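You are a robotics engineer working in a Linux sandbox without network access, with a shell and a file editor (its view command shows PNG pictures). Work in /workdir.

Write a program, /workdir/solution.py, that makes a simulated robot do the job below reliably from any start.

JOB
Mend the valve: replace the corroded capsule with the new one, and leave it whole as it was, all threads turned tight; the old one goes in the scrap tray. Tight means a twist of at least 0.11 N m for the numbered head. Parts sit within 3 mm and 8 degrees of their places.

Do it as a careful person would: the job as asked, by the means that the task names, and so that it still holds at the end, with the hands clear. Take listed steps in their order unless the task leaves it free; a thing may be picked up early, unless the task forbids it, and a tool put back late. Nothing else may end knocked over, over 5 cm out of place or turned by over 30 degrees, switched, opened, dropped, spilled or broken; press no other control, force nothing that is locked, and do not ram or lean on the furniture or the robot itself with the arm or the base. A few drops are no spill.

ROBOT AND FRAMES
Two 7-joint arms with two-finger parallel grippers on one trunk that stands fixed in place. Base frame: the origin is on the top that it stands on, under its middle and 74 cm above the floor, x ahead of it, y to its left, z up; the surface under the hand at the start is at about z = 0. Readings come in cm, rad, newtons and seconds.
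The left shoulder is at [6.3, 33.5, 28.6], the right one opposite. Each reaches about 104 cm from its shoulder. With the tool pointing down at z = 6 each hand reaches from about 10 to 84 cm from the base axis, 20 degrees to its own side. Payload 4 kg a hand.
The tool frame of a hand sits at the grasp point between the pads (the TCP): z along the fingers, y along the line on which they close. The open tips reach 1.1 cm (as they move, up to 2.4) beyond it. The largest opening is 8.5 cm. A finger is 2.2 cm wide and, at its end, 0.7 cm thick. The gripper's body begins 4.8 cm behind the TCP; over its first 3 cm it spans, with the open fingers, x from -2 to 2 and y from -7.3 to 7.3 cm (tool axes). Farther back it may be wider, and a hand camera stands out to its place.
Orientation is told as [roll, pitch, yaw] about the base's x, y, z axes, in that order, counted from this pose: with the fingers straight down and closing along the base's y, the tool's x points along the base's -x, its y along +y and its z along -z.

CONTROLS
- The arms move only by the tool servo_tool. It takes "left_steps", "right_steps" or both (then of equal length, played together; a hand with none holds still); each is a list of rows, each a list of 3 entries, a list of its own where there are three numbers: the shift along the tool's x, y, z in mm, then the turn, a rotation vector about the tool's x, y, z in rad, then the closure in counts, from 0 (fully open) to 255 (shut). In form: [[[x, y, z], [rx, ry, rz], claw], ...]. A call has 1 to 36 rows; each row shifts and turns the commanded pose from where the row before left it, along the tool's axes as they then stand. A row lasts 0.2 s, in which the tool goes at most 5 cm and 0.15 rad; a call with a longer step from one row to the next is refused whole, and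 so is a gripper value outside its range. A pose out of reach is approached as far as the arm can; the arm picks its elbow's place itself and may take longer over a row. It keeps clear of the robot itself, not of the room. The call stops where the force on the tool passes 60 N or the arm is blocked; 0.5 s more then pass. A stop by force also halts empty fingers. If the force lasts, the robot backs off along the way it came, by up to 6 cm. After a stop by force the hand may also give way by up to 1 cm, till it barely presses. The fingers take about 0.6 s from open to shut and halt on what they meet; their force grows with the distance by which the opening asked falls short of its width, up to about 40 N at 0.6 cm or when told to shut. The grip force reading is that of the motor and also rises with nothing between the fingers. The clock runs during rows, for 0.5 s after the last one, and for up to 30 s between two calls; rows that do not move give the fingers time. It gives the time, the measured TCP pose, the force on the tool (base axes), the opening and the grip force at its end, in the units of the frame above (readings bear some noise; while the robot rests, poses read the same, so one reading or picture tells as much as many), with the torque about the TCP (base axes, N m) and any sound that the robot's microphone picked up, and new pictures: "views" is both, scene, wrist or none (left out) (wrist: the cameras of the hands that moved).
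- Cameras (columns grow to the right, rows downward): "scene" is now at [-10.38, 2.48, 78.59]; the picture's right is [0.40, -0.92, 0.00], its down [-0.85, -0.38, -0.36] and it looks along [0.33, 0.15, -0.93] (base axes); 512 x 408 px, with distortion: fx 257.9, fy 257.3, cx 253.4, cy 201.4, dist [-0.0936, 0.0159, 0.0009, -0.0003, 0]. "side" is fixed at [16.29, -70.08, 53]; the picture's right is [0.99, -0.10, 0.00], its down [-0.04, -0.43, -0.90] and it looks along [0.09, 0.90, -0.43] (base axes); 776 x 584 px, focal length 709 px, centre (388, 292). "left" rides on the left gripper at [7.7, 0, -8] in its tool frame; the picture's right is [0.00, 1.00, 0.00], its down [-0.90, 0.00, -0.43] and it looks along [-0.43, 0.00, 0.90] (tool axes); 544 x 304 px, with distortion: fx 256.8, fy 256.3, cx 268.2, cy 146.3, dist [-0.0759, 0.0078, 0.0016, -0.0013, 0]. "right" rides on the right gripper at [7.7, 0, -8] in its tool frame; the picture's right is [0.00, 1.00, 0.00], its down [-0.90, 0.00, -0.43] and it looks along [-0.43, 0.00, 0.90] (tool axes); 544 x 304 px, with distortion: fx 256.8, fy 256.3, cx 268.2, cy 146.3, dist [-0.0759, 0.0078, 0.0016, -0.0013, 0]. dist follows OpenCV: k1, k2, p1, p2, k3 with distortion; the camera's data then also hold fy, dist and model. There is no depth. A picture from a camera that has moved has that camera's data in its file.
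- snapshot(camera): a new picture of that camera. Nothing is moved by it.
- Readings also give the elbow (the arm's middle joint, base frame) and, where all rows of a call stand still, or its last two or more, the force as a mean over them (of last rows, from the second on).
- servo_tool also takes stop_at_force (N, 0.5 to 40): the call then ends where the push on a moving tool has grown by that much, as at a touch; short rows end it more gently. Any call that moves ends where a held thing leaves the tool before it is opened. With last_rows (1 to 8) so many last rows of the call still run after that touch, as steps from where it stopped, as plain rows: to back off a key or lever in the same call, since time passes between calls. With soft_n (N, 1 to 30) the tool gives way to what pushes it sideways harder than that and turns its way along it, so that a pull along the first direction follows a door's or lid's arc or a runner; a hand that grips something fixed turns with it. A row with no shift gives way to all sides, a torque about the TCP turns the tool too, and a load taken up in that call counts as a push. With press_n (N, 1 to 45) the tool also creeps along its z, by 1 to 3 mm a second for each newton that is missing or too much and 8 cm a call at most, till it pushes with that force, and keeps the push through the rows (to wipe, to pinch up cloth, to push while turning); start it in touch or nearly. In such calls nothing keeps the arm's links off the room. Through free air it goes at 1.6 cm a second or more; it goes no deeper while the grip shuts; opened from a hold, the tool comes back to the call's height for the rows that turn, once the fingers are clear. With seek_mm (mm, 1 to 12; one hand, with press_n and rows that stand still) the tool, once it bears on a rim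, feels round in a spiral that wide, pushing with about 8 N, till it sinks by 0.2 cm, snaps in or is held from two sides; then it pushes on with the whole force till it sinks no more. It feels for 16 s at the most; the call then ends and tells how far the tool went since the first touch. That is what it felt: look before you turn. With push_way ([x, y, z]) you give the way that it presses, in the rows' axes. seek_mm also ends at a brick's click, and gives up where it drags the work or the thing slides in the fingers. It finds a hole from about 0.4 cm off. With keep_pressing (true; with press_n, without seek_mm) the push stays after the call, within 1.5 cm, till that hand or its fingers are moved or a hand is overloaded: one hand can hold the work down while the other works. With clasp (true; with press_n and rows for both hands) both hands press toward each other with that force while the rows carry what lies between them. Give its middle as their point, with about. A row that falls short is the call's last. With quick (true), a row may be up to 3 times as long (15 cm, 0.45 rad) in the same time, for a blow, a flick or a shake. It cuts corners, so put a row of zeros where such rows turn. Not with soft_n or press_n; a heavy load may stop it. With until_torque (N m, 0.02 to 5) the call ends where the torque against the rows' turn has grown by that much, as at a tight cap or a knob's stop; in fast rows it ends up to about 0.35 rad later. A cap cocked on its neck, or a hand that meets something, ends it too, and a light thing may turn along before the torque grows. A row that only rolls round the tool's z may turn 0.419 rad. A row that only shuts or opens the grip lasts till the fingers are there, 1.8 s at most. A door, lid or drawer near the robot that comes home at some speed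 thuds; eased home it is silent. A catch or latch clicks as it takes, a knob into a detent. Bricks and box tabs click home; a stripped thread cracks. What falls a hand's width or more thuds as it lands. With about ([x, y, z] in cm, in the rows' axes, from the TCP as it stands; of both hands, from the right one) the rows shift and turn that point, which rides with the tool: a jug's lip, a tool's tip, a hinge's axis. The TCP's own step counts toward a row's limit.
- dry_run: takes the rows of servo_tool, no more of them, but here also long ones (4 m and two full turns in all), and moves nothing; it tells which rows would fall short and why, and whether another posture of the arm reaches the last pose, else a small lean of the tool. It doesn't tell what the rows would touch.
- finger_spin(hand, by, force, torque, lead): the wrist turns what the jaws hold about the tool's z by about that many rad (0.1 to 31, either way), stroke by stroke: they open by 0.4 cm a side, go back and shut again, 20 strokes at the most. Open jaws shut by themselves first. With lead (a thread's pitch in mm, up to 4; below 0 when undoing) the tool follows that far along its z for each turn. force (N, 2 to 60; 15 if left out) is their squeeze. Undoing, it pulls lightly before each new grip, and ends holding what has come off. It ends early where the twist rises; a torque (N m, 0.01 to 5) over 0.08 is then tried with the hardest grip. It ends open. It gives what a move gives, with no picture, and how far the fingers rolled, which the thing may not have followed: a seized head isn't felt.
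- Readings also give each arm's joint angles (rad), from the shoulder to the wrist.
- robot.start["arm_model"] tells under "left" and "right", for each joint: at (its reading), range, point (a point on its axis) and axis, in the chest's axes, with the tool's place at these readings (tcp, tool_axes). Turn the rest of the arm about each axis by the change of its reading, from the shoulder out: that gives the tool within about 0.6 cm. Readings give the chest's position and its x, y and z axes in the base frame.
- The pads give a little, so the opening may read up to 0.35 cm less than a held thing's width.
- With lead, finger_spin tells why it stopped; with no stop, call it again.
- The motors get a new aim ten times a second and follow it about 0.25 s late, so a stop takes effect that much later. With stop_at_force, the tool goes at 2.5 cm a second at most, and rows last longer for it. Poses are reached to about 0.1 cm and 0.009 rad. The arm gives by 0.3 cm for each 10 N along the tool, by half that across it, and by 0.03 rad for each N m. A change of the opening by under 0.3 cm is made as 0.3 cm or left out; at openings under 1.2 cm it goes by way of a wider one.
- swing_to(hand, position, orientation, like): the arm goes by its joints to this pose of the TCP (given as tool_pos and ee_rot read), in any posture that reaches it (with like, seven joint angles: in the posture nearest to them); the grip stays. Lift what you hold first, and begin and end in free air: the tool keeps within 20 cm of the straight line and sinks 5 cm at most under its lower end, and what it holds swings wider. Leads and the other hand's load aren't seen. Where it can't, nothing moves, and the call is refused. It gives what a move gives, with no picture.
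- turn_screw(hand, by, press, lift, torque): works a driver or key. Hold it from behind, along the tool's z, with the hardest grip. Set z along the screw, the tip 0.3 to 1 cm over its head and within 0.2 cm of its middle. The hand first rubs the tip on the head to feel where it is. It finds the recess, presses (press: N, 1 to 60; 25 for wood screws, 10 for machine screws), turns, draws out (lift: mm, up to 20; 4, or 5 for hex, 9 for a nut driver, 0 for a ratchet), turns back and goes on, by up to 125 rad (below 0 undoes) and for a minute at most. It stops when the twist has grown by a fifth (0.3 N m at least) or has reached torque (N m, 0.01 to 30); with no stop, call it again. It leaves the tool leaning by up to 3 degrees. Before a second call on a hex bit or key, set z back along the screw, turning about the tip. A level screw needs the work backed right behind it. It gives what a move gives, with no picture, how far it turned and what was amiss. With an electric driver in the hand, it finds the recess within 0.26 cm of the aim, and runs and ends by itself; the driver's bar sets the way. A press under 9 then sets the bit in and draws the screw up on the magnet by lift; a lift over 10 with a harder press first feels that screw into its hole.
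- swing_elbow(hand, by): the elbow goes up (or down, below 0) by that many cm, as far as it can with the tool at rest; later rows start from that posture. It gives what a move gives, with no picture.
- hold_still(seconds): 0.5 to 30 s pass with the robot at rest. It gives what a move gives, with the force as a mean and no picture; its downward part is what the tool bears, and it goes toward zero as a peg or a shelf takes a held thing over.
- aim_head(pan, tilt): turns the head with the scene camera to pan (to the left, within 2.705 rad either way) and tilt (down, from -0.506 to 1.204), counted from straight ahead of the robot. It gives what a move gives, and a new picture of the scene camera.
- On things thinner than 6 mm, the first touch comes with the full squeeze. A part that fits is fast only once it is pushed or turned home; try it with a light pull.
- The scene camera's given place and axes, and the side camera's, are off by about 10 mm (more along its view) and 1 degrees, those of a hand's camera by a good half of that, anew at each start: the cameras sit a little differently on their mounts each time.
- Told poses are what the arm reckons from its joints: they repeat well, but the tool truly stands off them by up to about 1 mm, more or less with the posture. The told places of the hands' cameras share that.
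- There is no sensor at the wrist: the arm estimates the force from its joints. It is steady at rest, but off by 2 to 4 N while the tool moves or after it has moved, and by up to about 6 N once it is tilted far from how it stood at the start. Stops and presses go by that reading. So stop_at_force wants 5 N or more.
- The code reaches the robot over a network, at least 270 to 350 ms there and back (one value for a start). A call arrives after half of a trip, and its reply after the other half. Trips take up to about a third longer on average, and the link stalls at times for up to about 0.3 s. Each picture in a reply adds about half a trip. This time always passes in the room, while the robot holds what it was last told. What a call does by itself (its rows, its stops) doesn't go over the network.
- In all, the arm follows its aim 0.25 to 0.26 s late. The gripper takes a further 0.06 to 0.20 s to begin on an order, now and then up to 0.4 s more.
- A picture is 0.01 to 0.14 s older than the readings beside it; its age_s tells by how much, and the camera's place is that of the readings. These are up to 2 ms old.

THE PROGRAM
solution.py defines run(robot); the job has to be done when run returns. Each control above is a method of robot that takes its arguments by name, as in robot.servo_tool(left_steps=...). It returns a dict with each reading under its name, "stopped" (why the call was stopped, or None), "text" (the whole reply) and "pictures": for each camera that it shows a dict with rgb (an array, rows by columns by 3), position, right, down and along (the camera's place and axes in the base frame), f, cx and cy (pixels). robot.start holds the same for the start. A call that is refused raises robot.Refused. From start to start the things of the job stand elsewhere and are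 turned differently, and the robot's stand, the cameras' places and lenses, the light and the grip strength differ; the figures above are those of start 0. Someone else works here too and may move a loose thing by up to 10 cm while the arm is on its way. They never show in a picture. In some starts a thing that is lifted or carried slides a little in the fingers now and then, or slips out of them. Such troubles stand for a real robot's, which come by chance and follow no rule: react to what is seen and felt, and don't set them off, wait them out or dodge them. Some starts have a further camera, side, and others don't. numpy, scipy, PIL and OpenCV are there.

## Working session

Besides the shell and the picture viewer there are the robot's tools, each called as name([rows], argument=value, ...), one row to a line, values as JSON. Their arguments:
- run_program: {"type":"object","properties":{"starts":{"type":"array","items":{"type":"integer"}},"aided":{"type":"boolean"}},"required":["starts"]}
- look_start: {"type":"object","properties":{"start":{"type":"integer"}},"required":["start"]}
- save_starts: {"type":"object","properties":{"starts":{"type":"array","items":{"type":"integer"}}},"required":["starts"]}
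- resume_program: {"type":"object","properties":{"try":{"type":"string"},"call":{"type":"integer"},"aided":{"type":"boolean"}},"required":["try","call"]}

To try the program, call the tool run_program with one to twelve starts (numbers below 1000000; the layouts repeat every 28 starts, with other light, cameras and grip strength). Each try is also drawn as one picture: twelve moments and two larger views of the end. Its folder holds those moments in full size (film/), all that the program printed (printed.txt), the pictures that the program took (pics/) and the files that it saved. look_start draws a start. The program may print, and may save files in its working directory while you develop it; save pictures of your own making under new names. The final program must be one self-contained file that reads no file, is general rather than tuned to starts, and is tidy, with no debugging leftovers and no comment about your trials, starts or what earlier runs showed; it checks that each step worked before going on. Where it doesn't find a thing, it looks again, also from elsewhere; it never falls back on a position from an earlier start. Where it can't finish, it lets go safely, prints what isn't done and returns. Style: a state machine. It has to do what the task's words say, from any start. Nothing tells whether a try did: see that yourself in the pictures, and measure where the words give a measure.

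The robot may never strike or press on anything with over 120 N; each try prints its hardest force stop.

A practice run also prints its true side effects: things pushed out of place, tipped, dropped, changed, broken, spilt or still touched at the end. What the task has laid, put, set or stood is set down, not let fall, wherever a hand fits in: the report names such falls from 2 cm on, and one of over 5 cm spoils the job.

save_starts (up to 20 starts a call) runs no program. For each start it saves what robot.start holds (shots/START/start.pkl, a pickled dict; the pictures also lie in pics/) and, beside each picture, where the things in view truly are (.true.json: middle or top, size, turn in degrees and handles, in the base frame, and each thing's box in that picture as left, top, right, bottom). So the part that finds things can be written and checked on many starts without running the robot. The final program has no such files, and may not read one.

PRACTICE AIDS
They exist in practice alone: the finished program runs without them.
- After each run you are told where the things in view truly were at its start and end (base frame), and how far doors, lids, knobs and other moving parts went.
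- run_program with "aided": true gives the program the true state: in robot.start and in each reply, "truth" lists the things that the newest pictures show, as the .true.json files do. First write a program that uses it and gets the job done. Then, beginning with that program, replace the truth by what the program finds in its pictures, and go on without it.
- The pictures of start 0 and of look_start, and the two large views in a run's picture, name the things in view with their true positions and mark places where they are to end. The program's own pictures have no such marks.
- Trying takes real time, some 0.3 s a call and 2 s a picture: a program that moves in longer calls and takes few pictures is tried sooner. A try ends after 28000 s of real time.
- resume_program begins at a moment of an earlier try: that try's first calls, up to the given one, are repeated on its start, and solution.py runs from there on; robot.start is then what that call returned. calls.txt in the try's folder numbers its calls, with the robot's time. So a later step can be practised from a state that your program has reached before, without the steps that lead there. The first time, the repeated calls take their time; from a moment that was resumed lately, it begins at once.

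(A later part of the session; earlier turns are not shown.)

```bash
cd /workdir && ls && ls dev && cat dev/p2_arm.py
```

```text
dev
final.py
pics
runs
shots
solution.py
start0
v
a1.py
col.pkl
crop.py
crop2.py
data.py
drop.py
ds.py
e1.py
e10.py
e2.py
e3.py
e4.py
e5.py
e6.py
e7.py
e8.py
e9.py
e_tol.py
ed.py
ev.py
groups.pkl
gs.py
hol.pkl
hook.py
lg.py
lib0.py
lib1.py
mk.sh
mkfe.py
mkpix.py
mkset.py
mont.py
mounts.json
mounts_true.json
old
p1_vision.py
p2_arm.py
p3_space.py
p4_job.py
pix.pkl
plot.py
replay.py
spy.py
t_cal.py
t_cal2.py
t_col.py
t_det.py
t_end.py
t_end2.py
t_end3.py
t_fing.py
t_gr.py
t_hand.py
t_hol.py
t_hol2.py
t_hol3.py
t_map.py
t_map2.py
t_multi.py
t_old.py
t_old2.py
t_on.py
t_res.py
t_scene.py
t_tint.py
t_tray.py
t_tray2.py
t_true.py
t_wood.py
v0.py


# ---------------------------------------------------------------- the arms

DOWN = np.diag([-1.0, 1.0, -1.0])
SHOULDERS = {"left": np.array([6.3, 33.5, 28.6]), "right": np.array([6.3, -33.5, 28.6])}
TRAVEL_Z = 22.0
HIGH_Z = 33.0
TOUCH = 6.0


def tool_rotation(yaw, pitch=0.0):
    """The fingers close along a level line; the pitch leans the hand about that line."""
    return turn(yaw * UP) @ DOWN @ turn(pitch * LEFT)


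def yaw_and_pitch(rotation):
    return np.arctan2(-rotation[0, 1], rotation[1, 1]), np.arctan2(rotation[2, 0], -rotation[2, 2])


def wrapped(angle):
    return (angle + np.pi) % (2 * np.pi) - np.pi


def above(position):
    return np.r_[position[:2], max(position[2], TRAVEL_Z)]


def finger_corners(width):
    """Points that span each of the two fingers, in the tool's axes."""
    inner, tip = width / 2 - 0.05, tip_length(width) - 0.4
    side = [(inner, tip), (inner + 1.25, tip), (inner, -6), (8, -4.8), (8, -6)]
    return np.array([[(x, sign * y, z) for x in (-1.2, 1.2) for y, z in side] for sign in (-1, 1)])


def hand_balls(width):
    """Balls that fill the hand and its camera: x, y, z in the tool's axes, and the radius."""
    half, tip = width / 2, tip_length(width)
    middle = [(7.7, 0, -9, 2.6), (5, 0, -11, 2.5), (0, 0, -9, 4), (0, 0, -13, 4.3)]
    middle += [(0, 0, z, 4.8) for z in (-17, -22, -27, -32)]
    side = np.array([(-0.5, half + 0.4, tip - 0.5, 0.6), (0.5, half + 0.4, tip - 0.5, 0.6),
                     (0, half + 0.6, tip - 2.5, 1.3), (0, half + 1.8, tip - 5.2, 1.9),
                     (0, half / 2 + 3.6, -6.3, 2), (5.5, 2.5, -17.5, 2.5)])
    return np.vstack([middle, side, side * [1, -1, 1, 1]])


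class Slipped(Exception):
    """The held part has left the fingers."""


class Arm:
    """One arm, with the pose that it was last told (goal, goal_rotation) and its camera."""

    def __init__(self, robot, side):
        self.robot, self.side = robot, side
        self.sign = 1 if side == "right" else -1
        self.shoulder = SHOULDERS[side]
        self.ease = 0.8 * self.sign     # the wrist angle at which it works most freely
        self.mount = np.zeros(6)        # the error of its camera's mount
        self.valve = None               # the valve's axis as this arm reckons it
        self.setbacks = Counter()       # how often it has failed to get to each part or to set it down
        self.heard = ""
        self.read(robot.start)
        self.goal, self.goal_rotation = self.position, self.rotation
        self.opening = min(self.width, 8.5)

    def read(self, reply):
        self.reply = reply
        self.heard += reply["text"].partition("heard:")[2].partition("\n")[0]
        value = lambda name: np.array(reply[f"{self.side}_{name}"], float)
        self.position, self.force, self.moment = value("tool_pos"), value("contact_force"), value("moment")
        self.rotation = Rotation.from_euler("xyz", value("ee_rot")).as_matrix() @ DOWN
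        self.width = float(value("gripper_width"))
        self.last_joint = self.sign * value("joint angles")[6]

    def bearing(self, position):
        return np.arctan2(position[1] - self.shoulder[1], position[0] - self.shoulder[0])

    def facing(self, position, wrist, pitch=0.0):
        """The tool's rotation at a position, with the last joint about this far from its middle."""
        return tool_rotation(self.bearing(position) + np.pi + wrist, pitch)

    def wrist_at(self, position, rotation):
        return wrapped(yaw_and_pitch(rotation)[0] - self.bearing(position) - np.pi)

    @property
    def wrist(self):
        return self.last_joint + wrapped(self.wrist_at(self.goal, self.goal_rotation) - self.last_joint)

    def rows(self, poses, step, angle=0.13):
        """Rows that lead straight from the goal through the poses."""
        rows, position, rotation = [], self.goal, self.goal_rotation
        closure = int(np.clip(round(255 * (1 - self.opening / 8.5)), 0, 255))
        for next_position, next_rotation in poses:
            shift = next_position - position
            spin = Rotation.from_matrix(rotation.T @ next_rotation).as_rotvec()
            count = int(max(np.linalg.norm(shift) / step, np.linalg.norm(spin) / angle)) + 1
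            for i in range(count):
                local = shift @ rotation @ turn(spin * i / count)
                rows.append([(10 * local / count).tolist(), (spin / count).tolist(), closure])
            position, rotation = next_position, next_rotation
        return rows

    def follow(self, poses, step=4.0, angle=0.13, **limits):
        """Go through the poses. Returns False if the arm was stopped on the way."""
        rows, start = self.rows(poses, step, angle), self.goal
        for first in range(0, len(rows), 36):
            self.read(self.robot.servo_tool(**{f"{self.side}_steps": rows[first:first + 36]}, **limits))
            if self.reply["stopped"]:
                break
        position, rotation = poses[-1]
        arrived = not self.reply["stopped"] and "out of reach" not in self.reply["text"]
        if arrived:
            trust = 0.3 if np.linalg.norm(self.force) < 4 else 0.0
            error = Rotation.from_matrix(rotation.T @ self.rotation).as_rotvec()
            self.goal = position + trust * (self.position - position)
            self.goal_rotation = rotation @ turn(trust * error)
        elif "stop_at_force" in limits and np.allclose(rotation, self.goal_rotation, atol=0.03):
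            way = unit(position - start)
            self.goal, self.goal_rotation = start + way * ((self.position - start) @ way), rotation
        else:
            self.goal, self.goal_rotation = self.position, self.rotation
        if "left the tool" in (self.reply["stopped"] or ""):
            raise Slipped()
        return arrived

    def move(self, position, rotation=None, **options):
        return self.follow([(position, self.goal_rotation if rotation is None else rotation)], **options)

    def feel(self, position, rotation=None, force=TOUCH, step=0.25):
        """Move slowly; returns False if something was touched before the end."""
        return self.move(position, rotation, step=step, stop_at_force=force)

    def route(self, position, rotation):
        """Poses that lead up, round the shoulder at a safe height, and down to the target."""
        height = max(self.goal[2], position[2], TRAVEL_Z)
        ends = [(np.linalg.norm((p - self.shoulder)[:2]), self.bearing(p), wrist, yaw_and_pitch(r)[1])
                for p, r, wrist in ((self.goal, self.goal_rotation, self.wrist),
                                    (position, rotation, self.wrist_at(position, rotation)))]
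        change = abs(np.subtract(*ends)) / [3.5, 3.5 / max(ends[0][0], ends[1][0]), 0.11, 0.11]
        poses = []
        for radius, bearing, wrist, pitch in np.linspace(*ends, int(np.linalg.norm(change)) + 2):
            place = np.r_[(self.shoulder + radius * level(bearing))[:2], height]
            poses.append((place, self.facing(place, wrist, pitch)))
        return poses + [(position, rotation)]

    def travel(self, position, rotation):
        if self.follow(self.route(position, rotation), step=4.5, angle=0.145):
            return True
        return not self.reply["stopped"] and self.move(position, rotation)

    def rise(self):
        return self.move(above(self.goal), step=2.5)

    def backwards(self, distance):
        return self.goal - distance * self.goal_rotation[:, 2]

    def reaches(self, position, rotation):
        route = self.route(position, rotation)
        rows = self.rows(route[:-2:4] + route[-2:], 1000, 10)
        return "every row" in self.robot.dry_run(**{f"{self.side}_steps": rows})["text"]

    def set_fingers(self, opening):
        self.opening = float(np.clip(opening, 0, 8.5))
        rows = self.rows([(self.goal, self.goal_rotation)], 1)
        self.read(self.robot.servo_tool(**{f"{self.side}_steps": rows}))

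    def rest(self, seconds=0.5):
        self.read(self.robot.hold_still(seconds=seconds))

    def look(self):
        view = View(self.robot.snapshot(camera=self.side)["pictures"][self.side], self.mount)
        return view.without(self.position + finger_corners(self.width) @ self.rotation.T)

    def retire(self):
        """Out of the way of the other arm and of the scene camera."""
        place = np.array([36.0, -56.0 * self.sign, 42.0])
        self.travel(place, self.facing(place, np.clip(self.wrist, -1, 1)))
```

```bash
cd /workdir && cat dev/p3_space.py
```

```text
# ---------------------------------------------------------------- what stands on the top

# Obstacles of known shape are upright posts: x, y, radius, bottom, top.
ROBOT_POSTS = ([(0, 0, 5.0, 0, 9.5)] + [(x, 0, 3.4, 9.0, 12.5) for x in (-9, -6, -3, 0, 3, 5.5)]
               + [(-0.2 * z + 2, 0, 2.6, z, z + 8) for z in (12, 20, 28, 36)]
               + [(x, y, 5.5, 0, 36) for x, y, _ in SHOULDERS.values()])
HEADINGS = level(np.arange(12) * np.pi / 12)
FAINT, SURE = 0.95, 1.2  # scores of a sighting


def post_drums(posts):
    return [drum(np.array([x, y, (bottom + top) / 2]), radius, top - bottom) for x, y, radius, bottom, top in posts]


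class Space:
    """Cells of a cubic cm that count as solid until a ray that ends on bare wood has passed through them."""
    CORNER = np.array([-25.0, -55.0, 0.0])
    OVERHANG = 12   # few rays reach the top through higher cells: these are free over a free one

    def __init__(self):
        self.solid = np.ones((90, 111, 29), bool)
        self.field = None

    def carve(self, view, margin=5):
        loose = cv2.dilate(np.maximum(view.tints["purple"], view.tints["copper"]), np.ones((7, 7)))
        bare = (np.maximum(view.tints["wood"], loose) * view.clear > 0.4).astype(np.uint8)
        bare = cv2.erode(cv2.medianBlur(bare, 5), np.ones((margin, margin)))
        _, labels, stats, _ = cv2.connectedComponentsWithStats(bare)
        bare = (bare * (stats[labels, cv2.CC_STAT_AREA] > 6000)).astype(np.float32)
        cells = np.argwhere(self.solid)
        self.solid[tuple(cells.T)] = view.sample(bare, view.project(cells + self.CORNER)) < 0.5
        self.solid[..., self.OVERHANG:] = np.logical_and.accumulate(self.solid[..., self.OVERHANG:], 2)
        self.field = None

    def leave_out(self, spot, radius):
        """Clear the cells round an obstacle whose shape is known."""
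        cells = np.moveaxis(np.indices(self.solid.shape[:2]), 0, -1) + self.CORNER[:2]
        self.solid[np.linalg.norm(cells - spot, axis=-1) < radius] = False
        self.field = None

    def bare(self, spots, width=1):
        """The share of the top that has been seen bare, in a square round each spot."""
        share = ndimage.uniform_filter(1.0 - self.solid[..., 0], width)
        return ndimage.map_coordinates(share, (spots - self.CORNER)[:, :2].T, order=1)

    def room(self, points, posts):
        """Distance from each point to the nearest obstacle."""
        if self.field is None:
            self.field = ndimage.distance_transform_edt(~self.solid)
        flat = points.reshape(-1, 3)
        room = ndimage.map_coordinates(self.field, (flat - self.CORNER).T, order=1, mode="nearest")
        room += np.maximum(flat[:, 2] - self.solid.shape[2], 0) - 0.3
        for x, y, radius, bottom, top in posts:
            beside = np.hypot(flat[:, 0] - x, flat[:, 1] - y) - radius
            beyond = np.maximum(bottom - flat[:, 2], flat[:, 2] - top)
            outside = np.hypot(np.maximum(beside, 0), np.maximum(beyond, 0))
            room = np.minimum(room, outside + np.minimum(np.maximum(beside, beyond), 0))
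        return room.reshape(points.shape[:-1])


class Bench:
    """The valve, the tray and the loose parts as last seen, and the free space between them."""

    def __init__(self):
        self.space = Space()
        self.valve = None
        self.tray = None
        self.loose = {}
        self.upset = set()  # parts that may not stand upright
        self.misses = []    # spots where a part was expected and did not show
        self.bumps = []     # poses at which the hand met something, or that it did not get to

    def in_tray(self, spots):
        axes = np.array([np.cross(UP, self.tray.axis), self.tray.axis])
        return np.all(abs((spots - self.tray.centre) @ axes.T) < TRAY_SIDES / 2 - 0.5, axis=-1)

    def floor(self, spots):
        return TRAY_FLOOR * self.in_tray(spots)

    def others(self, part):
        return [(other, pose) for other, pose in self.loose.items() if other is not part]

    def posts(self, without):
        """Every obstacle of known shape but one part."""
        rim = grid(np.linspace(-0.5, 0.5, 9), np.linspace(-0.5, 0.5, 12))
        rim = (rim[abs(rim).max(1) == 0.5] * TRAY_SIDES) @ [np.cross(UP, self.tray.axis), self.tray.axis]
        return (ROBOT_POSTS + [(*self.valve[:2], 5.5, 0, 7), (*self.valve[:2], 3.1, 0, 14)]
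                + [(x, y, 0.2, 0, TRAY_RIM) for x, y, _ in rim + self.tray.centre]
                + [(*pose.centre[:2], np.hypot(part.radius, pose.lying * part.height / 2), 0, 2 * pose.centre[2])
                   for part, pose in self.others(without)])

    def hand_room(self, grasps, without):
        """The least gap to anything as the open hand comes down, and then forward, to each grasp."""
        balls = np.array([hand_balls(grasp.gauge + grasp.play) for grasp in grasps])
        points = np.array([[grasp.position + (ball[:, :3] - back * UP) @ grasp.rotation.T + up * UP
                            for back, up in ((0, 0), (1, 0), (3, 0), (4, 2), (4, 5))]
                           for grasp, ball in zip(grasps, balls)])
        return (self.space.room(points, self.posts(without)) - balls[:, None, :, 3]).min((1, 2))

    def parking(self, arm, part):
        """Roomy spots near the valve that the arm reaches well, each as (cost, spot), the best first."""
        spots = grid(np.arange(5, 45), np.arange(-42, 43), [0.0])
        posts = self.posts(part) + [(*position[:2], 0, 0, 1) for position, _ in self.bumps]
        room = np.minimum(self.space.room(spots, posts), self.space.room(spots + 11 * UP, posts) - 2.5)
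        reach = np.linalg.norm((spots - arm.shoulder)[:, :2], axis=1)
        costs = (2 * np.maximum(7.5 - room, 0) + 20 * self.in_tray(spots) + 2 * np.maximum(31 - reach, 0)
                 + np.maximum(reach - 62, 0) + 0.2 * np.linalg.norm(spots - self.valve, axis=1))
        choices = []
        for _ in range(12):
            choices.append((costs.min(), spots[costs.argmin()]))
            costs[np.linalg.norm(spots - choices[-1][1], axis=1) < 4] = np.inf
        return choices

    def doubt(self, spots):
        """Why a part is unlikely to be at each spot: something else stood there, or it was sought there in vain."""
        misses = sum(np.linalg.norm((spots - miss)[:, :2], axis=1) < 1.5 for miss in self.misses)
        return 0.5 * (1 - self.space.bare(spots)) + 0.15 * misses

    def sight(self, views, part, around, radius, families=([UP], HEADINGS[:6], HEADINGS[6:])):
        """The likeliest pose of the part on the top within a radius of a spot, as (score, pose).
        The best axis of each family is tried against the edges in the pictures."""
        hidden = post_drums(ROBOT_POSTS + [(*self.valve[:2], 3.3, 2, 14)])
        hidden += [drum(pose.centre, other.radius, other.height, pose.axis) for other, pose in self.others(part)]
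        views = [view.without(hidden) for view in views]
        span = np.arange(-radius, radius, 0.25 if radius < 6 else 0.4)
        spots = grid(span, span, [0.0]) + around * [1, 1, 0]
        spots = spots[self.space.bare(spots, 7) > 0.4]
        found = [(0.0, None)]
        for axes in families if len(spots) else ():
            centres = spots + UP * (self.floor(spots) + half_height(part, axes[0]))[:, None]
            blob, pose = best_blob(views, part, centres, axes, self.doubt)
            if blob > 0.25:
                edge, pose = fit_pose(views, part, pose, [AHEAD, LEFT], [0.3 * UP] * pose.lying)
                found.append((blob + edge, pose))
        return highest(found)

    def right_end_up(self, views, part, pose):
        """The pose with its axis pointing to the part's top. The capsules are alike at both ends."""
        thought = self.loose[part].axis if part in self.loose else UP
        evidence = 0.1 * pose.axis @ thought
        evidence += pose.axis[2] if part in (OLD, NEW) else sum(closed_top(view, part, pose) for view in views)
        return Pose(pose.centre, np.copysign(1, evidence) * pose.axis)

    def follow(self, view, part, radius=4):
        """Take the part's place from the view, if it shows standing or lying as it is thought to."""
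        pose = self.loose[part]
        axes = [turn(angle * UP) @ pose.axis for angle in ((0, -0.25, 0.25) if pose.lying else (0,))]
        score, seen = self.sight([view], part, pose.centre, radius, [axes])
        if score > SURE:
            self.loose[part] = seen
        return score > SURE

    def gone(self, view, part):
        """Whether the view shows bare ground where the part is thought to be."""
        pose = self.loose[part]
        core = drum(pose.centre, part.radius / 2, part.height / 2, pose.axis)
        (ground, seen), (tint, _) = view.share("ground", core), view.share(part.tint, core)
        return ground - tint > 0.5 and seen > 0.6

    def on_valve(self, view, part):
        """Whether the part shows on the valve, seated or not."""
        for foot in np.arange(part.seat, part.entry + 0.4, 0.5):
            pose = standing(part, self.valve, foot)
            tint, _ = view.share(part.tint, drum(pose.centre + UP * part.height / 2, part.radius / 2, 0))
            if tint > 0.5 and tint + fit_pose([view], part, pose, 0.15 * np.eye(3))[0] > 1.35:
                return True
        return False

    def update(self, view, without):
        """Take in a view from high up, and follow whatever else has been moved."""
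        self.space.carve(view)
        self.tray = find_tray(view) or self.tray
        for part, _ in self.others(without):
            if self.gone(view, part):
                self.follow(view, part, 12)
```

```bash
cd /workdir && cat dev/p4_job.py
```

```text
# ---------------------------------------------------------------- the job

MENDED = [NEW, CUP, HEAD, GUARD]
WRISTS = np.linspace(-2.2, 2.2, 23)
PITCHES = np.r_[-0.56, np.arange(-5, 13) / 10]
STROKE = 1.4
TIGHT = 0.22
SNAG = 12.0
MOST_VISITS = 20
# Sideways shifts, in the tool's axes, with which a part is offered to its seat.
OFFERS = np.vstack([np.zeros(3), 0.16 * level(np.pi / 3 * np.array([0, 2, 4, 1, 3, 5])),
                    0.3 * level(np.arange(10) * np.pi * 3 / 5)])


class State(Enum):
    SURVEY = auto()     # find the valve, the tray and the new capsule, and set the cameras right
    CHOOSE = auto()     # decide which part comes next
    TAKE = auto()       # grip the topmost part on the valve and draw it off
    UNSCREW = auto()
    FIND = auto()       # look for a loose part where it was left
    SEARCH = auto()     # look for it from all sides, and ever farther off
    PICK = auto()       # pick a loose part up
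    PARK = auto()       # set the held part down on a free spot
    SCRAP = auto()      # set the old capsule down in the tray
    FIT = auto()        # set the held part on the valve
    SCREW = auto()
    SNAP = auto()
    RECOVER = auto()    # a part is not where it should be
    INSPECT = auto()    # a last look at the work
    DONE = auto()


class Stuck(Exception):
    """The job cannot be carried on."""


@dataclass
class Grasp:
    position: np.ndarray
    rotation: np.ndarray
    gauge: float        # width of the part between the pads
    play: float = 1.5   # how much wider the open fingers stand
    cost: float = 0.0


def gauge_of(part, pose, rotation):
    return part.height if abs(pose.axis @ rotation[:, 1]) > 0.5 else 2 * part.radius


def grasp_point(part, pose, rotation, depth):
    """The TCP for a grip whose tips go this far past the part's middle."""
    return pose.centre + (depth - tip_length(gauge_of(part, pose, rotation))) * rotation[:, 2]


def free_depth(part, axis, pitch):
    """How far past the middle of a part that rests on the top the tips can go without touching the top."""
    return (half_height(part, axis) - 0.2 - 1.1 * abs(np.sin(pitch))) / np.cos(pitch)


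def settled(axis):
    """The axis of a part that is let go with this axis, once it is at rest."""
    return unit(axis * ([1, 1, 0] if abs(axis[2]) < 0.7 else UP))


def quarter_turns(part, axis):
    """How far a part at rest is from being fit for its place."""
    quarters = round(1 - axis[2])
    return {OLD: 0, NEW: quarters % 2}.get(part, quarters)


def landings(part, axis, depth):
    """The pitches, as (cost, pitch), at which a part can be set down so that it settles without toppling.
    The axis is in the tool's axes. Those that leave the part nearest to upright cost least."""
    for pitch in PITCHES:
        landed = tool_rotation(0, pitch) @ axis
        rest = settled(landed)
        tipping = np.arctan((2 * part.radius / part.height) ** (1 if rest[2] else -1))
        lean = np.arccos(min(landed @ rest, 1)) / tipping
        if lean < 0.52:
            too_deep = max(depth - free_depth(part, landed, pitch) - 0.1, 0)
            yield 9 * quarter_turns(part, rest) + 2 * abs(pitch) + 4 * lean ** 2 + 3 * too_deep, pitch


def grasps(part, pose, bearing):
    """Ways to grip a loose part. Those that let it be fitted at once, or be turned upright, cost least."""
    if pose.lying:
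        yaws = np.arctan2(pose.axis[1], pose.axis[0]) + np.pi / 2 * np.arange(4)
    else:
        yaws = bearing + np.pi + WRISTS
    for yaw, pitch in grid(yaws, [0, 0.2, -0.2, 0.35, -0.35, -0.5, 0.55, 0.8, 1.0]):
        rotation = tool_rotation(yaw, pitch)
        gauge = gauge_of(part, pose, rotation)
        if not pose.lying:
            depths = [(0.3, 3.5) if pitch else (part.depth, 0)]
        elif gauge == part.height:
            depths = [(1.6 - part.radius, 2)]
        else:
            depths = [(0.9, 0), (0.35, 1.5)]
        for depth, cost in depths:
            depth = min(depth, free_depth(part, pose.axis, pitch))
            position = grasp_point(part, pose, rotation, depth)
            cheapest = sorted(landings(part, pose.axis @ rotation, depth))[:2]
            cost += np.mean(cheapest, 0)[0] + 2 * abs(pitch) + 2 * pitch ** 2
            yield Grasp(position, rotation, gauge, 1.5, cost)
            yield Grasp(position, rotation, gauge, 0.7, cost + 1.5)


class Job:
    def __init__(self, robot):
        self.robot = robot
        self.arm, self.spare = (Arm(robot, side) for side in SHOULDERS)
        self.bench = Bench()
        self.fitted = [OLD, CUP, HEAD, GUARD]
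        self.part = None            # the part being dealt with
        self.held = None            # its pose in the tool's axes while it is in the fingers
        self.gauge = 0.0            # its width between the pads
        self.turned = Counter()     # how far each part has been turned since the start
        self.last_held = None       # the part gripped last, until it has been seen loose or felt for on the valve
        self.binned = False         # whether the old capsule has been set down in the tray

    def run(self):
        state, visits = State.SURVEY, Counter()
        try:
            while state is not State.DONE:
                visits[state, self.part] += 1
                if visits[state, self.part] > MOST_VISITS:
                    raise Stuck(f"step {state.name} keeps failing")
                try:
                    state = getattr(self, state.name.lower())()
                except Slipped:
                    state = State.RECOVER
            print("The valve is mended, and the corroded capsule is in the scrap tray.")
        except (Stuck, self.robot.Refused) as reason:
            print(f"Stopped: {reason}. Not done: {'; '.join(self.undone())}.")
        self.stand_down()

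    def scrapped(self):
        """Whether the old capsule is in the tray: set down there, or fallen where the fingers cannot get at it."""
        final = self.binned or self.arm.setbacks[OLD] + self.spare.setbacks[OLD] > 5
        return final and OLD in self.bench.loose and self.bench.in_tray(self.bench.loose[OLD].centre)

    def due(self):
        """The part whose turn it is."""
        if OLD in self.fitted:
            return self.fitted[-1]
        if not self.scrapped():
            return OLD
        return next((part for part in MENDED if part not in self.fitted), None)

    def undone(self):
        steps = [] if self.scrapped() else ["put the corroded capsule in the scrap tray"]
        steps += [f"fit the {part.name}" for part in MENDED if OLD in self.fitted or part not in self.fitted]
        return steps or ["the last inspection"]

    def stand_down(self):
        """Set down whatever is still held, and take the hand away."""
        with suppress(Stuck, Slipped, self.robot.Refused):
            if self.held and self.part not in self.fitted:
                self.arm.rise()
                self.park()
        with suppress(Slipped, self.robot.Refused):
            if self.held:
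                self.let_go()
            self.arm.retire()

    # ---- handling

    def use(self, arm):
        if arm is not self.arm:
            self.arm.retire()
            self.arm, self.spare = arm, self.arm

    def arms_for(self, *spots):
        """Both arms, first the one that works at these spots with less strain."""
        def strain(arm):
            reaches = [np.linalg.norm((spot - arm.shoulder)[:2]) for spot in spots]
            overreach = max(28 - min(reaches), max(reaches) - 64, 0)
            return overreach + 3 * (arm is self.spare) + 3 * arm.setbacks[self.part]

        return sorted((self.arm, self.spare), key=strain)

    def look_down(self, spot, height, wrist):
        """A view from about over the spot, as near as the hand comes with ease."""
        arm = self.arm
        place = np.array([np.clip(spot[0], 14, 42), arm.sign * min(arm.sign * spot[1], 20), height])
        place += level(arm.bearing(place)) * max(29 - np.linalg.norm((place - arm.shoulder)[:2]), 0)
        arm.travel(place, arm.facing(place, wrist))
        return arm.look()

    def look_round(self, spot):
        """Where the room over a spot seems tight, see from all sides how much there really is."""
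        column = spot * [1, 1, 0] + np.outer([5, 11], UP)
        for wrist in np.array([0, 1.9, -1.9]) * self.arm.sign:
            if np.any(self.bench.space.room(column, []) < [4, 8]):
                self.bench.update(self.look_down(spot, HIGH_Z, wrist), self.part)

    def at_valve(self, foot, wrist):
        """The hand's pose for a grip on the part with its foot this high on the valve."""
        rotation = self.arm.facing(self.arm.valve, wrist)
        return grasp_point(self.part, standing(self.part, self.arm.valve, foot), rotation, self.part.depth), rotation

    def carrying_to(self, centre, rotation):
        return centre - rotation @ self.held.centre, rotation

    def held_pose(self):
        return Pose(self.arm.position + self.arm.rotation @ self.held.centre, self.arm.rotation @ self.held.axis)

    def hold(self, pose):
        self.held = Pose((pose.centre - self.arm.position) @ self.arm.rotation, pose.axis @ self.arm.rotation)

    def check_grip(self):
        if not -0.45 < self.arm.width - self.gauge < 0.3:
            raise Slipped()

    def grip(self, pose, squeeze=0.75):
        self.arm.set_fingers(self.gauge - squeeze)
        self.check_grip()
        self.hold(pose)
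        self.held.centre[1] = 0
        self.last_held = self.part
        self.turned[self.part] -= yaw_and_pitch(self.arm.rotation)[0]

    def open_for(self, gauge, play=1.5):
        self.gauge = gauge
        self.arm.set_fingers(gauge + play)

    def release(self):
        if self.held:
            self.turned[self.part] += yaw_and_pitch(self.arm.rotation)[0]
        self.held = None
        self.open_for(self.gauge)

    def let_go(self):
        """Open the fingers, but only once what is still between them bears on something."""
        if self.arm.width > self.arm.opening + 0.25:
            with suppress(Slipped):
                self.arm.feel(self.arm.goal * [1, 1, 0], step=0.3)
        self.release()

    def measure_held(self, way=-UP, shifts=np.arange(-0.8, 1.7, 0.4)):
        """See how far the part has slid along one way in the fingers. Returns the view."""
        self.check_grip()
        view, pose = self.arm.look(), self.held_pose()
        guesses = [Pose(pose.centre + shift * way, pose.axis) for shift in shifts]
        edge, pose = highest(fit_pose([view], self.part, guess, [0.3 * way]) for guess in guesses)
        if edge > 0.35:
            self.hold(pose)
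        return view

    def best_grasp(self, options, least_room):
        """The best of these grasps that has room and is in reach."""
        arm = self.arm
        positions, rotations, costs = (np.array([getattr(grasp, name) for grasp in options])
                                       for name in ("position", "rotation", "cost"))
        rooms = self.bench.hand_room(options, self.part)
        wrists = np.array([arm.wrist_at(grasp.position, grasp.rotation) for grasp in options])
        costs += 3 * np.maximum(1.2 - rooms, 0) + 0.3 * np.maximum(3 - rooms, 0) + 0.25 * abs(wrists - arm.ease)
        costs[(rooms < least_room) | (abs(wrists) > 2.3)] = np.inf
        for place, rotation in self.bench.bumps:
            near = (np.linalg.norm((positions - place)[:, :2], axis=1) < 3) & (positions[:, 2] < place[2] + 0.1)
            costs += 6 * near * (np.linalg.norm(rotations - rotation, axis=(1, 2)) < 0.9)
        for _ in range(min(np.isfinite(costs).sum(), 60)):
            best = costs.argmin()
            if arm.reaches(positions[best], rotations[best]):
                return options[best]
            costs += 0.7 * (np.linalg.norm(rotations - rotations[best], axis=(1, 2)) < 0.5)
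            costs[best] = np.inf
        return None

    def ways_down(self, spots):
        """Poses of the hand that set the held part on one of the spots, each given as (cost, spot)."""
        arm, part, held = self.arm, self.part, self.held
        ways = sorted(landings(part, held.axis, tip_length(self.gauge) - held.centre[2]))
        for cost, pitch in ways[:4] + [way for way in ways[4:] if abs(way[1]) < 0.35]:
            for (spot_cost, spot), wrist in product(spots, WRISTS):
                rotation = arm.facing(spot, wrist, pitch)
                axis = rotation @ held.axis
                centre = spot + UP * (self.bench.floor(spot) + half_height(part, axis))
                awkward = 0.0
                if quarter_turns(part, settled(axis)) == 1:
                    # To turn it upright, the next grip needs the camera on the side of its top.
                    awkward = 3 * max(abs(wrapped(np.arctan2(axis[1], axis[0]) - arm.bearing(spot))) - 1.2, 0)
                yield Grasp(*self.carrying_to(centre, rotation), self.gauge, cost=cost + spot_cost / 2 + awkward)

    def set_down(self, spots):
        """Set the held part on one of the spots, as near to upright as the grip allows. Returns whether it is there."""
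        arm, part, bench = self.arm, self.part, self.bench
        target = self.best_grasp(list(self.ways_down(spots)), -0.5)
        if not target:
            self.back_off(bench.bumps, (above(spots[0][1]), DOWN))
            return False
        centre = target.position + target.rotation @ self.held.centre
        before = bench.space.room(centre, bench.posts(part)), bench.in_tray(centre)
        if arm.travel(above(target.position), target.rotation):
            bench.update(self.measure_held(), part)
            if bench.space.room(centre, bench.posts(part)) < before[0] - 1 or bench.in_tray(centre) != before[1]:
                return False
            position, _ = self.carrying_to(centre, target.rotation)
            touched = not (arm.feel(position + 0.8 * UP, step=0.5) and arm.feel(position - 1.8 * UP))
            self.check_grip()
            if touched and arm.position[2] < position[2] + 0.6 + 0.3 * arm.setbacks[part]:
                axis = settled(self.held_pose().axis)
                bench.loose[part] = Pose(np.r_[centre[:2], bench.floor(centre) + half_height(part, axis)], axis)
                self.release()
                arm.move(arm.backwards(2), step=0.7)
                arm.rise()
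                return True
        self.back_off(bench.bumps, (above(target.position), target.rotation))
        return False

    def back_off(self, record, entry):
        """Note where the hand has failed, and take it up again."""
        record.append(entry)
        self.arm.setbacks[self.part] += 1
        self.arm.move(self.arm.backwards(2), step=1)
        self.arm.rise()
        return State.SEARCH

    def confirm_loose(self):
        """See that the part is where it was set down."""
        return State.CHOOSE if self.bench.follow(self.arm.look(), self.part) else State.FIND

    def shows_on_valve(self, part):
        views = (self.look_down(self.arm.valve, TRAVEL_Z, wrist * self.arm.ease) for wrist in (1, -1))
        return any(self.bench.on_valve(view, part) for view in views)

    def stroke(self, foot, wrist, lead=THREAD_LEAD, **limits):
        """Turn the hand about the valve to a wrist angle; returns the height of the head's foot after it."""
        start = self.arm.wrist
        wrists = np.linspace(start, wrist, 5)[1:]
        self.arm.follow([self.at_valve(foot + lead * (angle - start), angle) for angle in wrists], **limits)
        return float(np.clip(foot + lead * (self.arm.wrist - start), HEAD.seat, HEAD.rest))

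    def regrip_head(self, foot, wrist, squeeze):
        self.stroke(foot, wrist, lead=0)
        self.grip(standing(HEAD, self.arm.valve, foot), squeeze)

    def lifts_freely(self):
        return self.arm.feel(self.arm.goal + 0.5 * UP, force=8, step=0.1)

    # ---- states

    def survey(self):
        bench = self.bench
        for arm in (self.spare, self.arm):
            arm.retire()
        for pan, tilt in ((0, 1.2), (0.5, 1.1), (-0.5, 1.1), (0, 0.9)):
            view = View(self.robot.aim_head(pan=pan, tilt=tilt)["pictures"]["scene"])
            bench.space.carve(view, margin=17)
            bench.tray = find_tray(view) or bench.tray
            score, guard = find_guard(view.without(post_drums(ROBOT_POSTS)), [25, 0], 30, 0.6)
            if score > 0.55:
                break
        around = guard.centre if score > 0.55 else self.search_valve()
        views = []
        for arm in sorted((self.arm, self.spare), key=lambda arm: np.linalg.norm(arm.shoulder - around)):
            self.use(arm)
            views += self.set_camera_right(around)
            if arm.valve is None:
                return State.SURVEY
            around = bench.valve = arm.valve
        for view in views:
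            bench.space.carve(view)
            bench.tray = find_tray(view) or bench.tray
        if not bench.tray:
            return State.SURVEY
        for x, y, radius, _, _ in ROBOT_POSTS + [(*bench.valve[:2], 5.5, 0, 0)]:
            bench.space.leave_out((x, y), radius + 2)
        score, seen = highest(bench.sight([view], NEW, bench.valve, 30, [[UP]]) for view in views)
        if score > SURE:
            bench.loose[NEW] = seen
        self.look_round(bench.tray.centre)
        return State.CHOOSE

    def search_valve(self):
        for y in (0, -15, 15):
            score, guard = find_guard(self.look_down([25, y], 40, 0), [25, y], 25, 0.5)
            if score > 0.6:
                return guard.centre
        raise Stuck("the valve is not to be seen")

    def set_camera_right(self, around):
        """Look at the guard from all sides, ever closer, to learn the camera's mount and the valve's axis."""
        arm, views = self.arm, []
        arm.valve = None
        score, guard = find_guard(self.look_down(around, HIGH_Z, 0), around, 6, 0.3)
        if score < 0.5:
            return []
        valve = guard.centre * [1, 1, 0]
        for stations in ([(HIGH_Z, 0, 2), (HIGH_Z, 0, -2), (TRAVEL_Z, 6, -2), (TRAVEL_Z, 6, 2)],
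                         [(16.5, 0, 1.6), (16.5, 0, arm.ease), (16.5, 0, -1.6)]):
            for height, outward, wrist in stations:
                views.append(self.look_down(valve + outward * level(arm.bearing(valve)), height, wrist))
            mount, valve, misfit = calibrate(views, valve)
            if not misfit < 1.0:
                return []
        arm.mount, arm.valve = mount, valve
        return views

    def choose(self):
        self.part = self.due()
        if self.part is None:
            return State.INSPECT
        return State.TAKE if self.part in self.fitted else State.FIND

    def take(self):
        part, bench = self.part, self.bench
        self.last_held = None
        if part is OLD:
            self.use(self.arms_for(bench.valve, bench.tray.centre)[0])
        elif bench.parking(self.spare, part)[0][0] + 4 < bench.parking(self.arm, part)[0][0]:
            self.use(self.spare)
        arm = self.arm
        self.open_for(2 * part.radius)
        position, rotation = self.at_valve(part.seat, -STROKE if part is HEAD else arm.ease)
        if not (arm.travel(above(position), rotation) and arm.feel(position, step=0.5)):
            return State.RECOVER
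        self.grip(standing(part, arm.valve, part.seat))
        if part is HEAD:
            return State.UNSCREW
        return self.draw_off()

    def unscrew(self):
        foot = HEAD.seat
        for _ in range(12):
            foot = self.stroke(foot, STROKE)
            if self.lifts_freely():
                return self.draw_off()
            self.release()
            self.regrip_head(foot, -STROKE, 0.75)
        raise Stuck("the numbered head does not come off")

    def draw_off(self):
        arm, part = self.arm, self.part
        if not arm.move(arm.goal + 2.5 * UP, step=0.25):
            return State.RECOVER
        self.fitted = [other for other in self.fitted if other is not part]
        arm.rise()
        self.measure_held()
        return State.SCRAP if part is OLD else State.PARK

    def go_after(self):
        """Where the part was last seen. The arm that suits that place is made ready."""
        part, bench = self.part, self.bench
        last = bench.loose[part].centre if part in bench.loose else bench.valve
        self.use(self.arms_for(last, bench.tray.centre if part is OLD else bench.valve)[0])
        return last

    def found(self):
        self.last_held = None
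        misplaced = self.part is not OLD and self.bench.in_tray(self.bench.loose[self.part].centre)
        return State.PICK if self.part is self.due() or misplaced else State.CHOOSE

    def find(self):
        part, bench = self.part, self.bench
        if part in bench.upset or part not in bench.loose:
            return State.SEARCH
        last = self.go_after()
        view = self.look_down(last, TRAVEL_Z, self.arm.ease)
        bench.update(view, part)
        if not bench.follow(view, part, 13):
            return State.SEARCH
        return self.found() if np.linalg.norm(bench.loose[part].centre - last) < 6 else State.FIND

    def search(self):
        part, bench = self.part, self.bench
        last = self.go_after()
        bench.upset.add(part)
        stations = [(last, TRAVEL_Z, 15), (last, HIGH_Z, 30)]
        stations += [(bench.valve + [x, y, 0], HIGH_Z, 40) for x, y in ((0, -22), (0, 22), (14, 0), (-9, 0))]
        score, seen, witnesses = FAINT, None, []
        for spot, height, radius in stations:
            views = [self.look_down(spot, height, wrist) for wrist in np.copysign(2.1, self.arm.wrist) * np.r_[1, 0, -1]]
            for view in views:
                bench.update(view, part)
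            score, seen, witnesses = highest([(score, seen, witnesses), (*bench.sight(views, part, spot, radius), views)])
            if score > SURE:
                break
            if self.last_held is part and height > TRAVEL_Z:
                return State.TAKE   # it may sit askew on the valve, where only the fingers can tell
        if seen is None:
            raise Stuck(f"the {part.name} is not to be seen")
        if score < SURE:
            bench.misses.append(seen.centre)
        if np.linalg.norm((seen.centre - last)[:2]) > 6 and score > SURE:
            bench.misses.append(last)
            bench.loose[part] = bench.right_end_up([], part, seen)
            return State.SEARCH
        if seen.lying and part not in (OLD, NEW):
            witnesses.append(self.look_at_end(seen))
        bench.loose[part] = bench.right_end_up(witnesses, part, seen)
        return self.found()

    def look_at_end(self, pose):
        """A view of that end of a lying part which points away from the shoulder."""
        bearing = self.arm.bearing(pose.centre)
        end = np.copysign(1, pose.axis @ level(bearing)) * pose.axis
        return self.look_down(pose.centre + 7 * end, TRAVEL_Z, wrapped(np.arctan2(end[1], end[0]) - bearing))

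    def plan_grasp(self, pose):
        for least_room in (-0.1, -1.5, -4):
            for arm in (self.arm, self.spare):
                self.use(arm)
                if grasp := self.best_grasp(list(grasps(self.part, pose, arm.bearing(pose.centre))), least_room):
                    return grasp
        raise Stuck(f"the {self.part.name} is out of reach")

    def pick(self):
        part, bench = self.part, self.bench
        planned = bench.loose[part]
        self.look_round(planned.centre)
        grasp = self.plan_grasp(planned)
        arm, rotation = self.arm, grasp.rotation
        approach = (2 * planned.centre[2] + 1) * rotation[:, 2]
        self.open_for(grasp.gauge)
        hover = grasp.position - approach
        if not (arm.travel(above(hover), rotation) and arm.feel(hover, step=0.5)):
            return self.back_off(bench.bumps, (above(grasp.position), rotation))
        view = arm.look()
        if not bench.follow(view, part) and bench.gone(view, part):
            return self.back_off(bench.misses, planned.centre)
        pose = bench.loose[part]
        if np.linalg.norm(pose.centre - planned.centre) > 0.8 or pose.axis @ planned.axis < 0.97:
            arm.rise()
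            return State.FIND
        position = grasp.position + pose.centre - planned.centre
        self.open_for(grasp.gauge, grasp.play)
        arm.move(position - approach)
        if not arm.feel(position, step=0.3):
            if np.linalg.norm(position - arm.position) > 0.5:
                return self.back_off(bench.bumps, (np.r_[position[:2], arm.position[2]], rotation))
            arm.move(arm.backwards(0.1))
        self.grip(pose)
        sideways = unit(rotation[:, 0] * [1, 1, 0])
        self.measure_held(sideways, (-0.4, 0, 0.4))
        if abs((self.held_pose().centre - pose.centre) @ sideways) > 0.6:
            return State.RECOVER
        if not (arm.feel(arm.backwards(3), force=SNAG) and arm.feel(above(arm.goal), force=SNAG, step=0.5)):
            bench.misses.append(pose.centre)
            bench.bumps.append((above(position), rotation))
            return State.RECOVER
        self.check_grip()
        if part is OLD:
            return State.SCRAP
        return State.FIT if part is self.due() and self.held.axis[2] < -0.995 else State.PARK

    def park(self):
        return self.confirm_loose() if self.set_down(self.bench.parking(self.arm, self.part)) else State.PARK

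    def scrap(self):
        self.binned = self.set_down([(0, self.bench.tray.centre)])
        if self.binned:
            return self.confirm_loose()
        self.look_round(self.bench.tray.centre)
        return State.SCRAP if self.arm.setbacks[OLD] < 3 else State.PARK

    def fit(self):
        arm, part = self.arm, self.part
        wrist = arm.ease
        if part in (HEAD, GUARD):
            as_it_was = wrapped(-self.turned[part] - arm.bearing(arm.valve) - np.pi)
            wrist = np.clip(as_it_was, -0.8 if part is HEAD else -2.0, 2.0)
        rotation = arm.facing(arm.valve, wrist)

        def offered(foot, shift=np.zeros(3)):
            return self.carrying_to(standing(part, arm.valve + rotation @ shift, foot).centre, rotation)

        arm.travel(*offered(part.entry + 2.2))
        for shift in OFFERS:
            self.measure_held()
            arm.move(*offered(part.entry + 0.4, shift), step=0.8)
            arm.heard = ""
            arm.feel(*offered(part.rest - 0.8, shift))
            self.check_grip()
            foot = self.held_pose().centre[2] - part.height / 2
            if foot < part.rest + 0.5 and (part is not HEAD or self.thread_takes(wrist)):
                self.bench.loose.pop(part, None)
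                self.release()
                return {HEAD: State.SCREW, GUARD: State.SNAP}.get(part) or self.confirm_fitted()
            arm.move(*offered(part.entry + 1.2, shift), step=0.8)
        if part in self.bench.upset:
            self.held.axis = -self.held.axis
        arm.rise()
        return State.PARK

    def thread_takes(self, wrist):
        """Start the head with a short turn, and try it with a light pull."""
        arm = self.arm
        arm.move(arm.goal - THREAD_LEAD * UP, arm.facing(arm.valve, wrist - 1.0), until_torque=0.3)
        return not self.lifts_freely()

    def confirm_fitted(self):
        self.arm.rise()
        if not self.shows_on_valve(self.part):
            return State.RECOVER
        self.fitted.append(self.part)
        return State.CHOOSE

    def screw(self):
        """Turn the head home. A light grip slips before the twist can do harm."""
        arm, foot, squeeze = self.arm, HEAD.rest - THREAD_LEAD, 0.4
        for _ in range(12):
            if foot <= HEAD.seat:
                squeeze = min(squeeze + 0.1, 0.75)
            self.regrip_head(foot, STROKE, squeeze)
            foot = self.stroke(foot, -STROKE, until_torque=0.3)
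            if arm.reply["stopped"] or foot <= HEAD.seat:
                self.stroke(foot, arm.wrist - 0.2, lead=0)
            arm.rest()
            loaded = arm.moment[2]
            self.release()
            if loaded - arm.moment[2] > TIGHT:
                return self.confirm_fitted() if foot < HEAD.seat + 0.2 else State.RECOVER
        return State.RECOVER

    def snap(self):
        """Press on the guard's top until its catch is heard."""
        arm = self.arm
        top = arm.valve + UP * (GUARD.seat + GUARD.height + tip_length(0))
        arm.move(top + 1.5 * UP)
        arm.set_fingers(0)
        arm.feel(top - 0.5 * UP)
        for _ in range(12):
            if "snap" in arm.heard or arm.force[2] > 48:
                break
            arm.move(arm.goal - 0.2 * UP, step=0.1)
        arm.move(top + 1.5 * UP, step=0.5)
        if "snap" not in arm.heard:
            return State.RECOVER
        self.release()
        return self.confirm_fitted()

    def recover(self):
        """Let go, and see whether the part is on the valve or must be looked for."""
        arm, part = self.arm, self.part
        arm.rest(1)
        self.let_go()
        arm.rise()
        arm.rest(1)
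        self.fitted = [other for other in self.fitted if other is not part]
        self.bench.upset.add(part)
        self.bench.loose[part] = standing(part, arm.goal)
        if self.shows_on_valve(part):
            del self.bench.loose[part]
            self.fitted += [part] if part is OLD or OLD in self.fitted else []
            return State.TAKE
        return State.FIND

    def inspect(self):
        self.part = OLD
        view = self.look_down(self.bench.tray.centre, TRAVEL_Z, self.arm.ease)
        self.bench.update(view, OLD)
        return State.DONE if self.bench.follow(view, OLD) and self.scrapped() else State.SEARCH


def run(robot):
    Job(robot).run()
```

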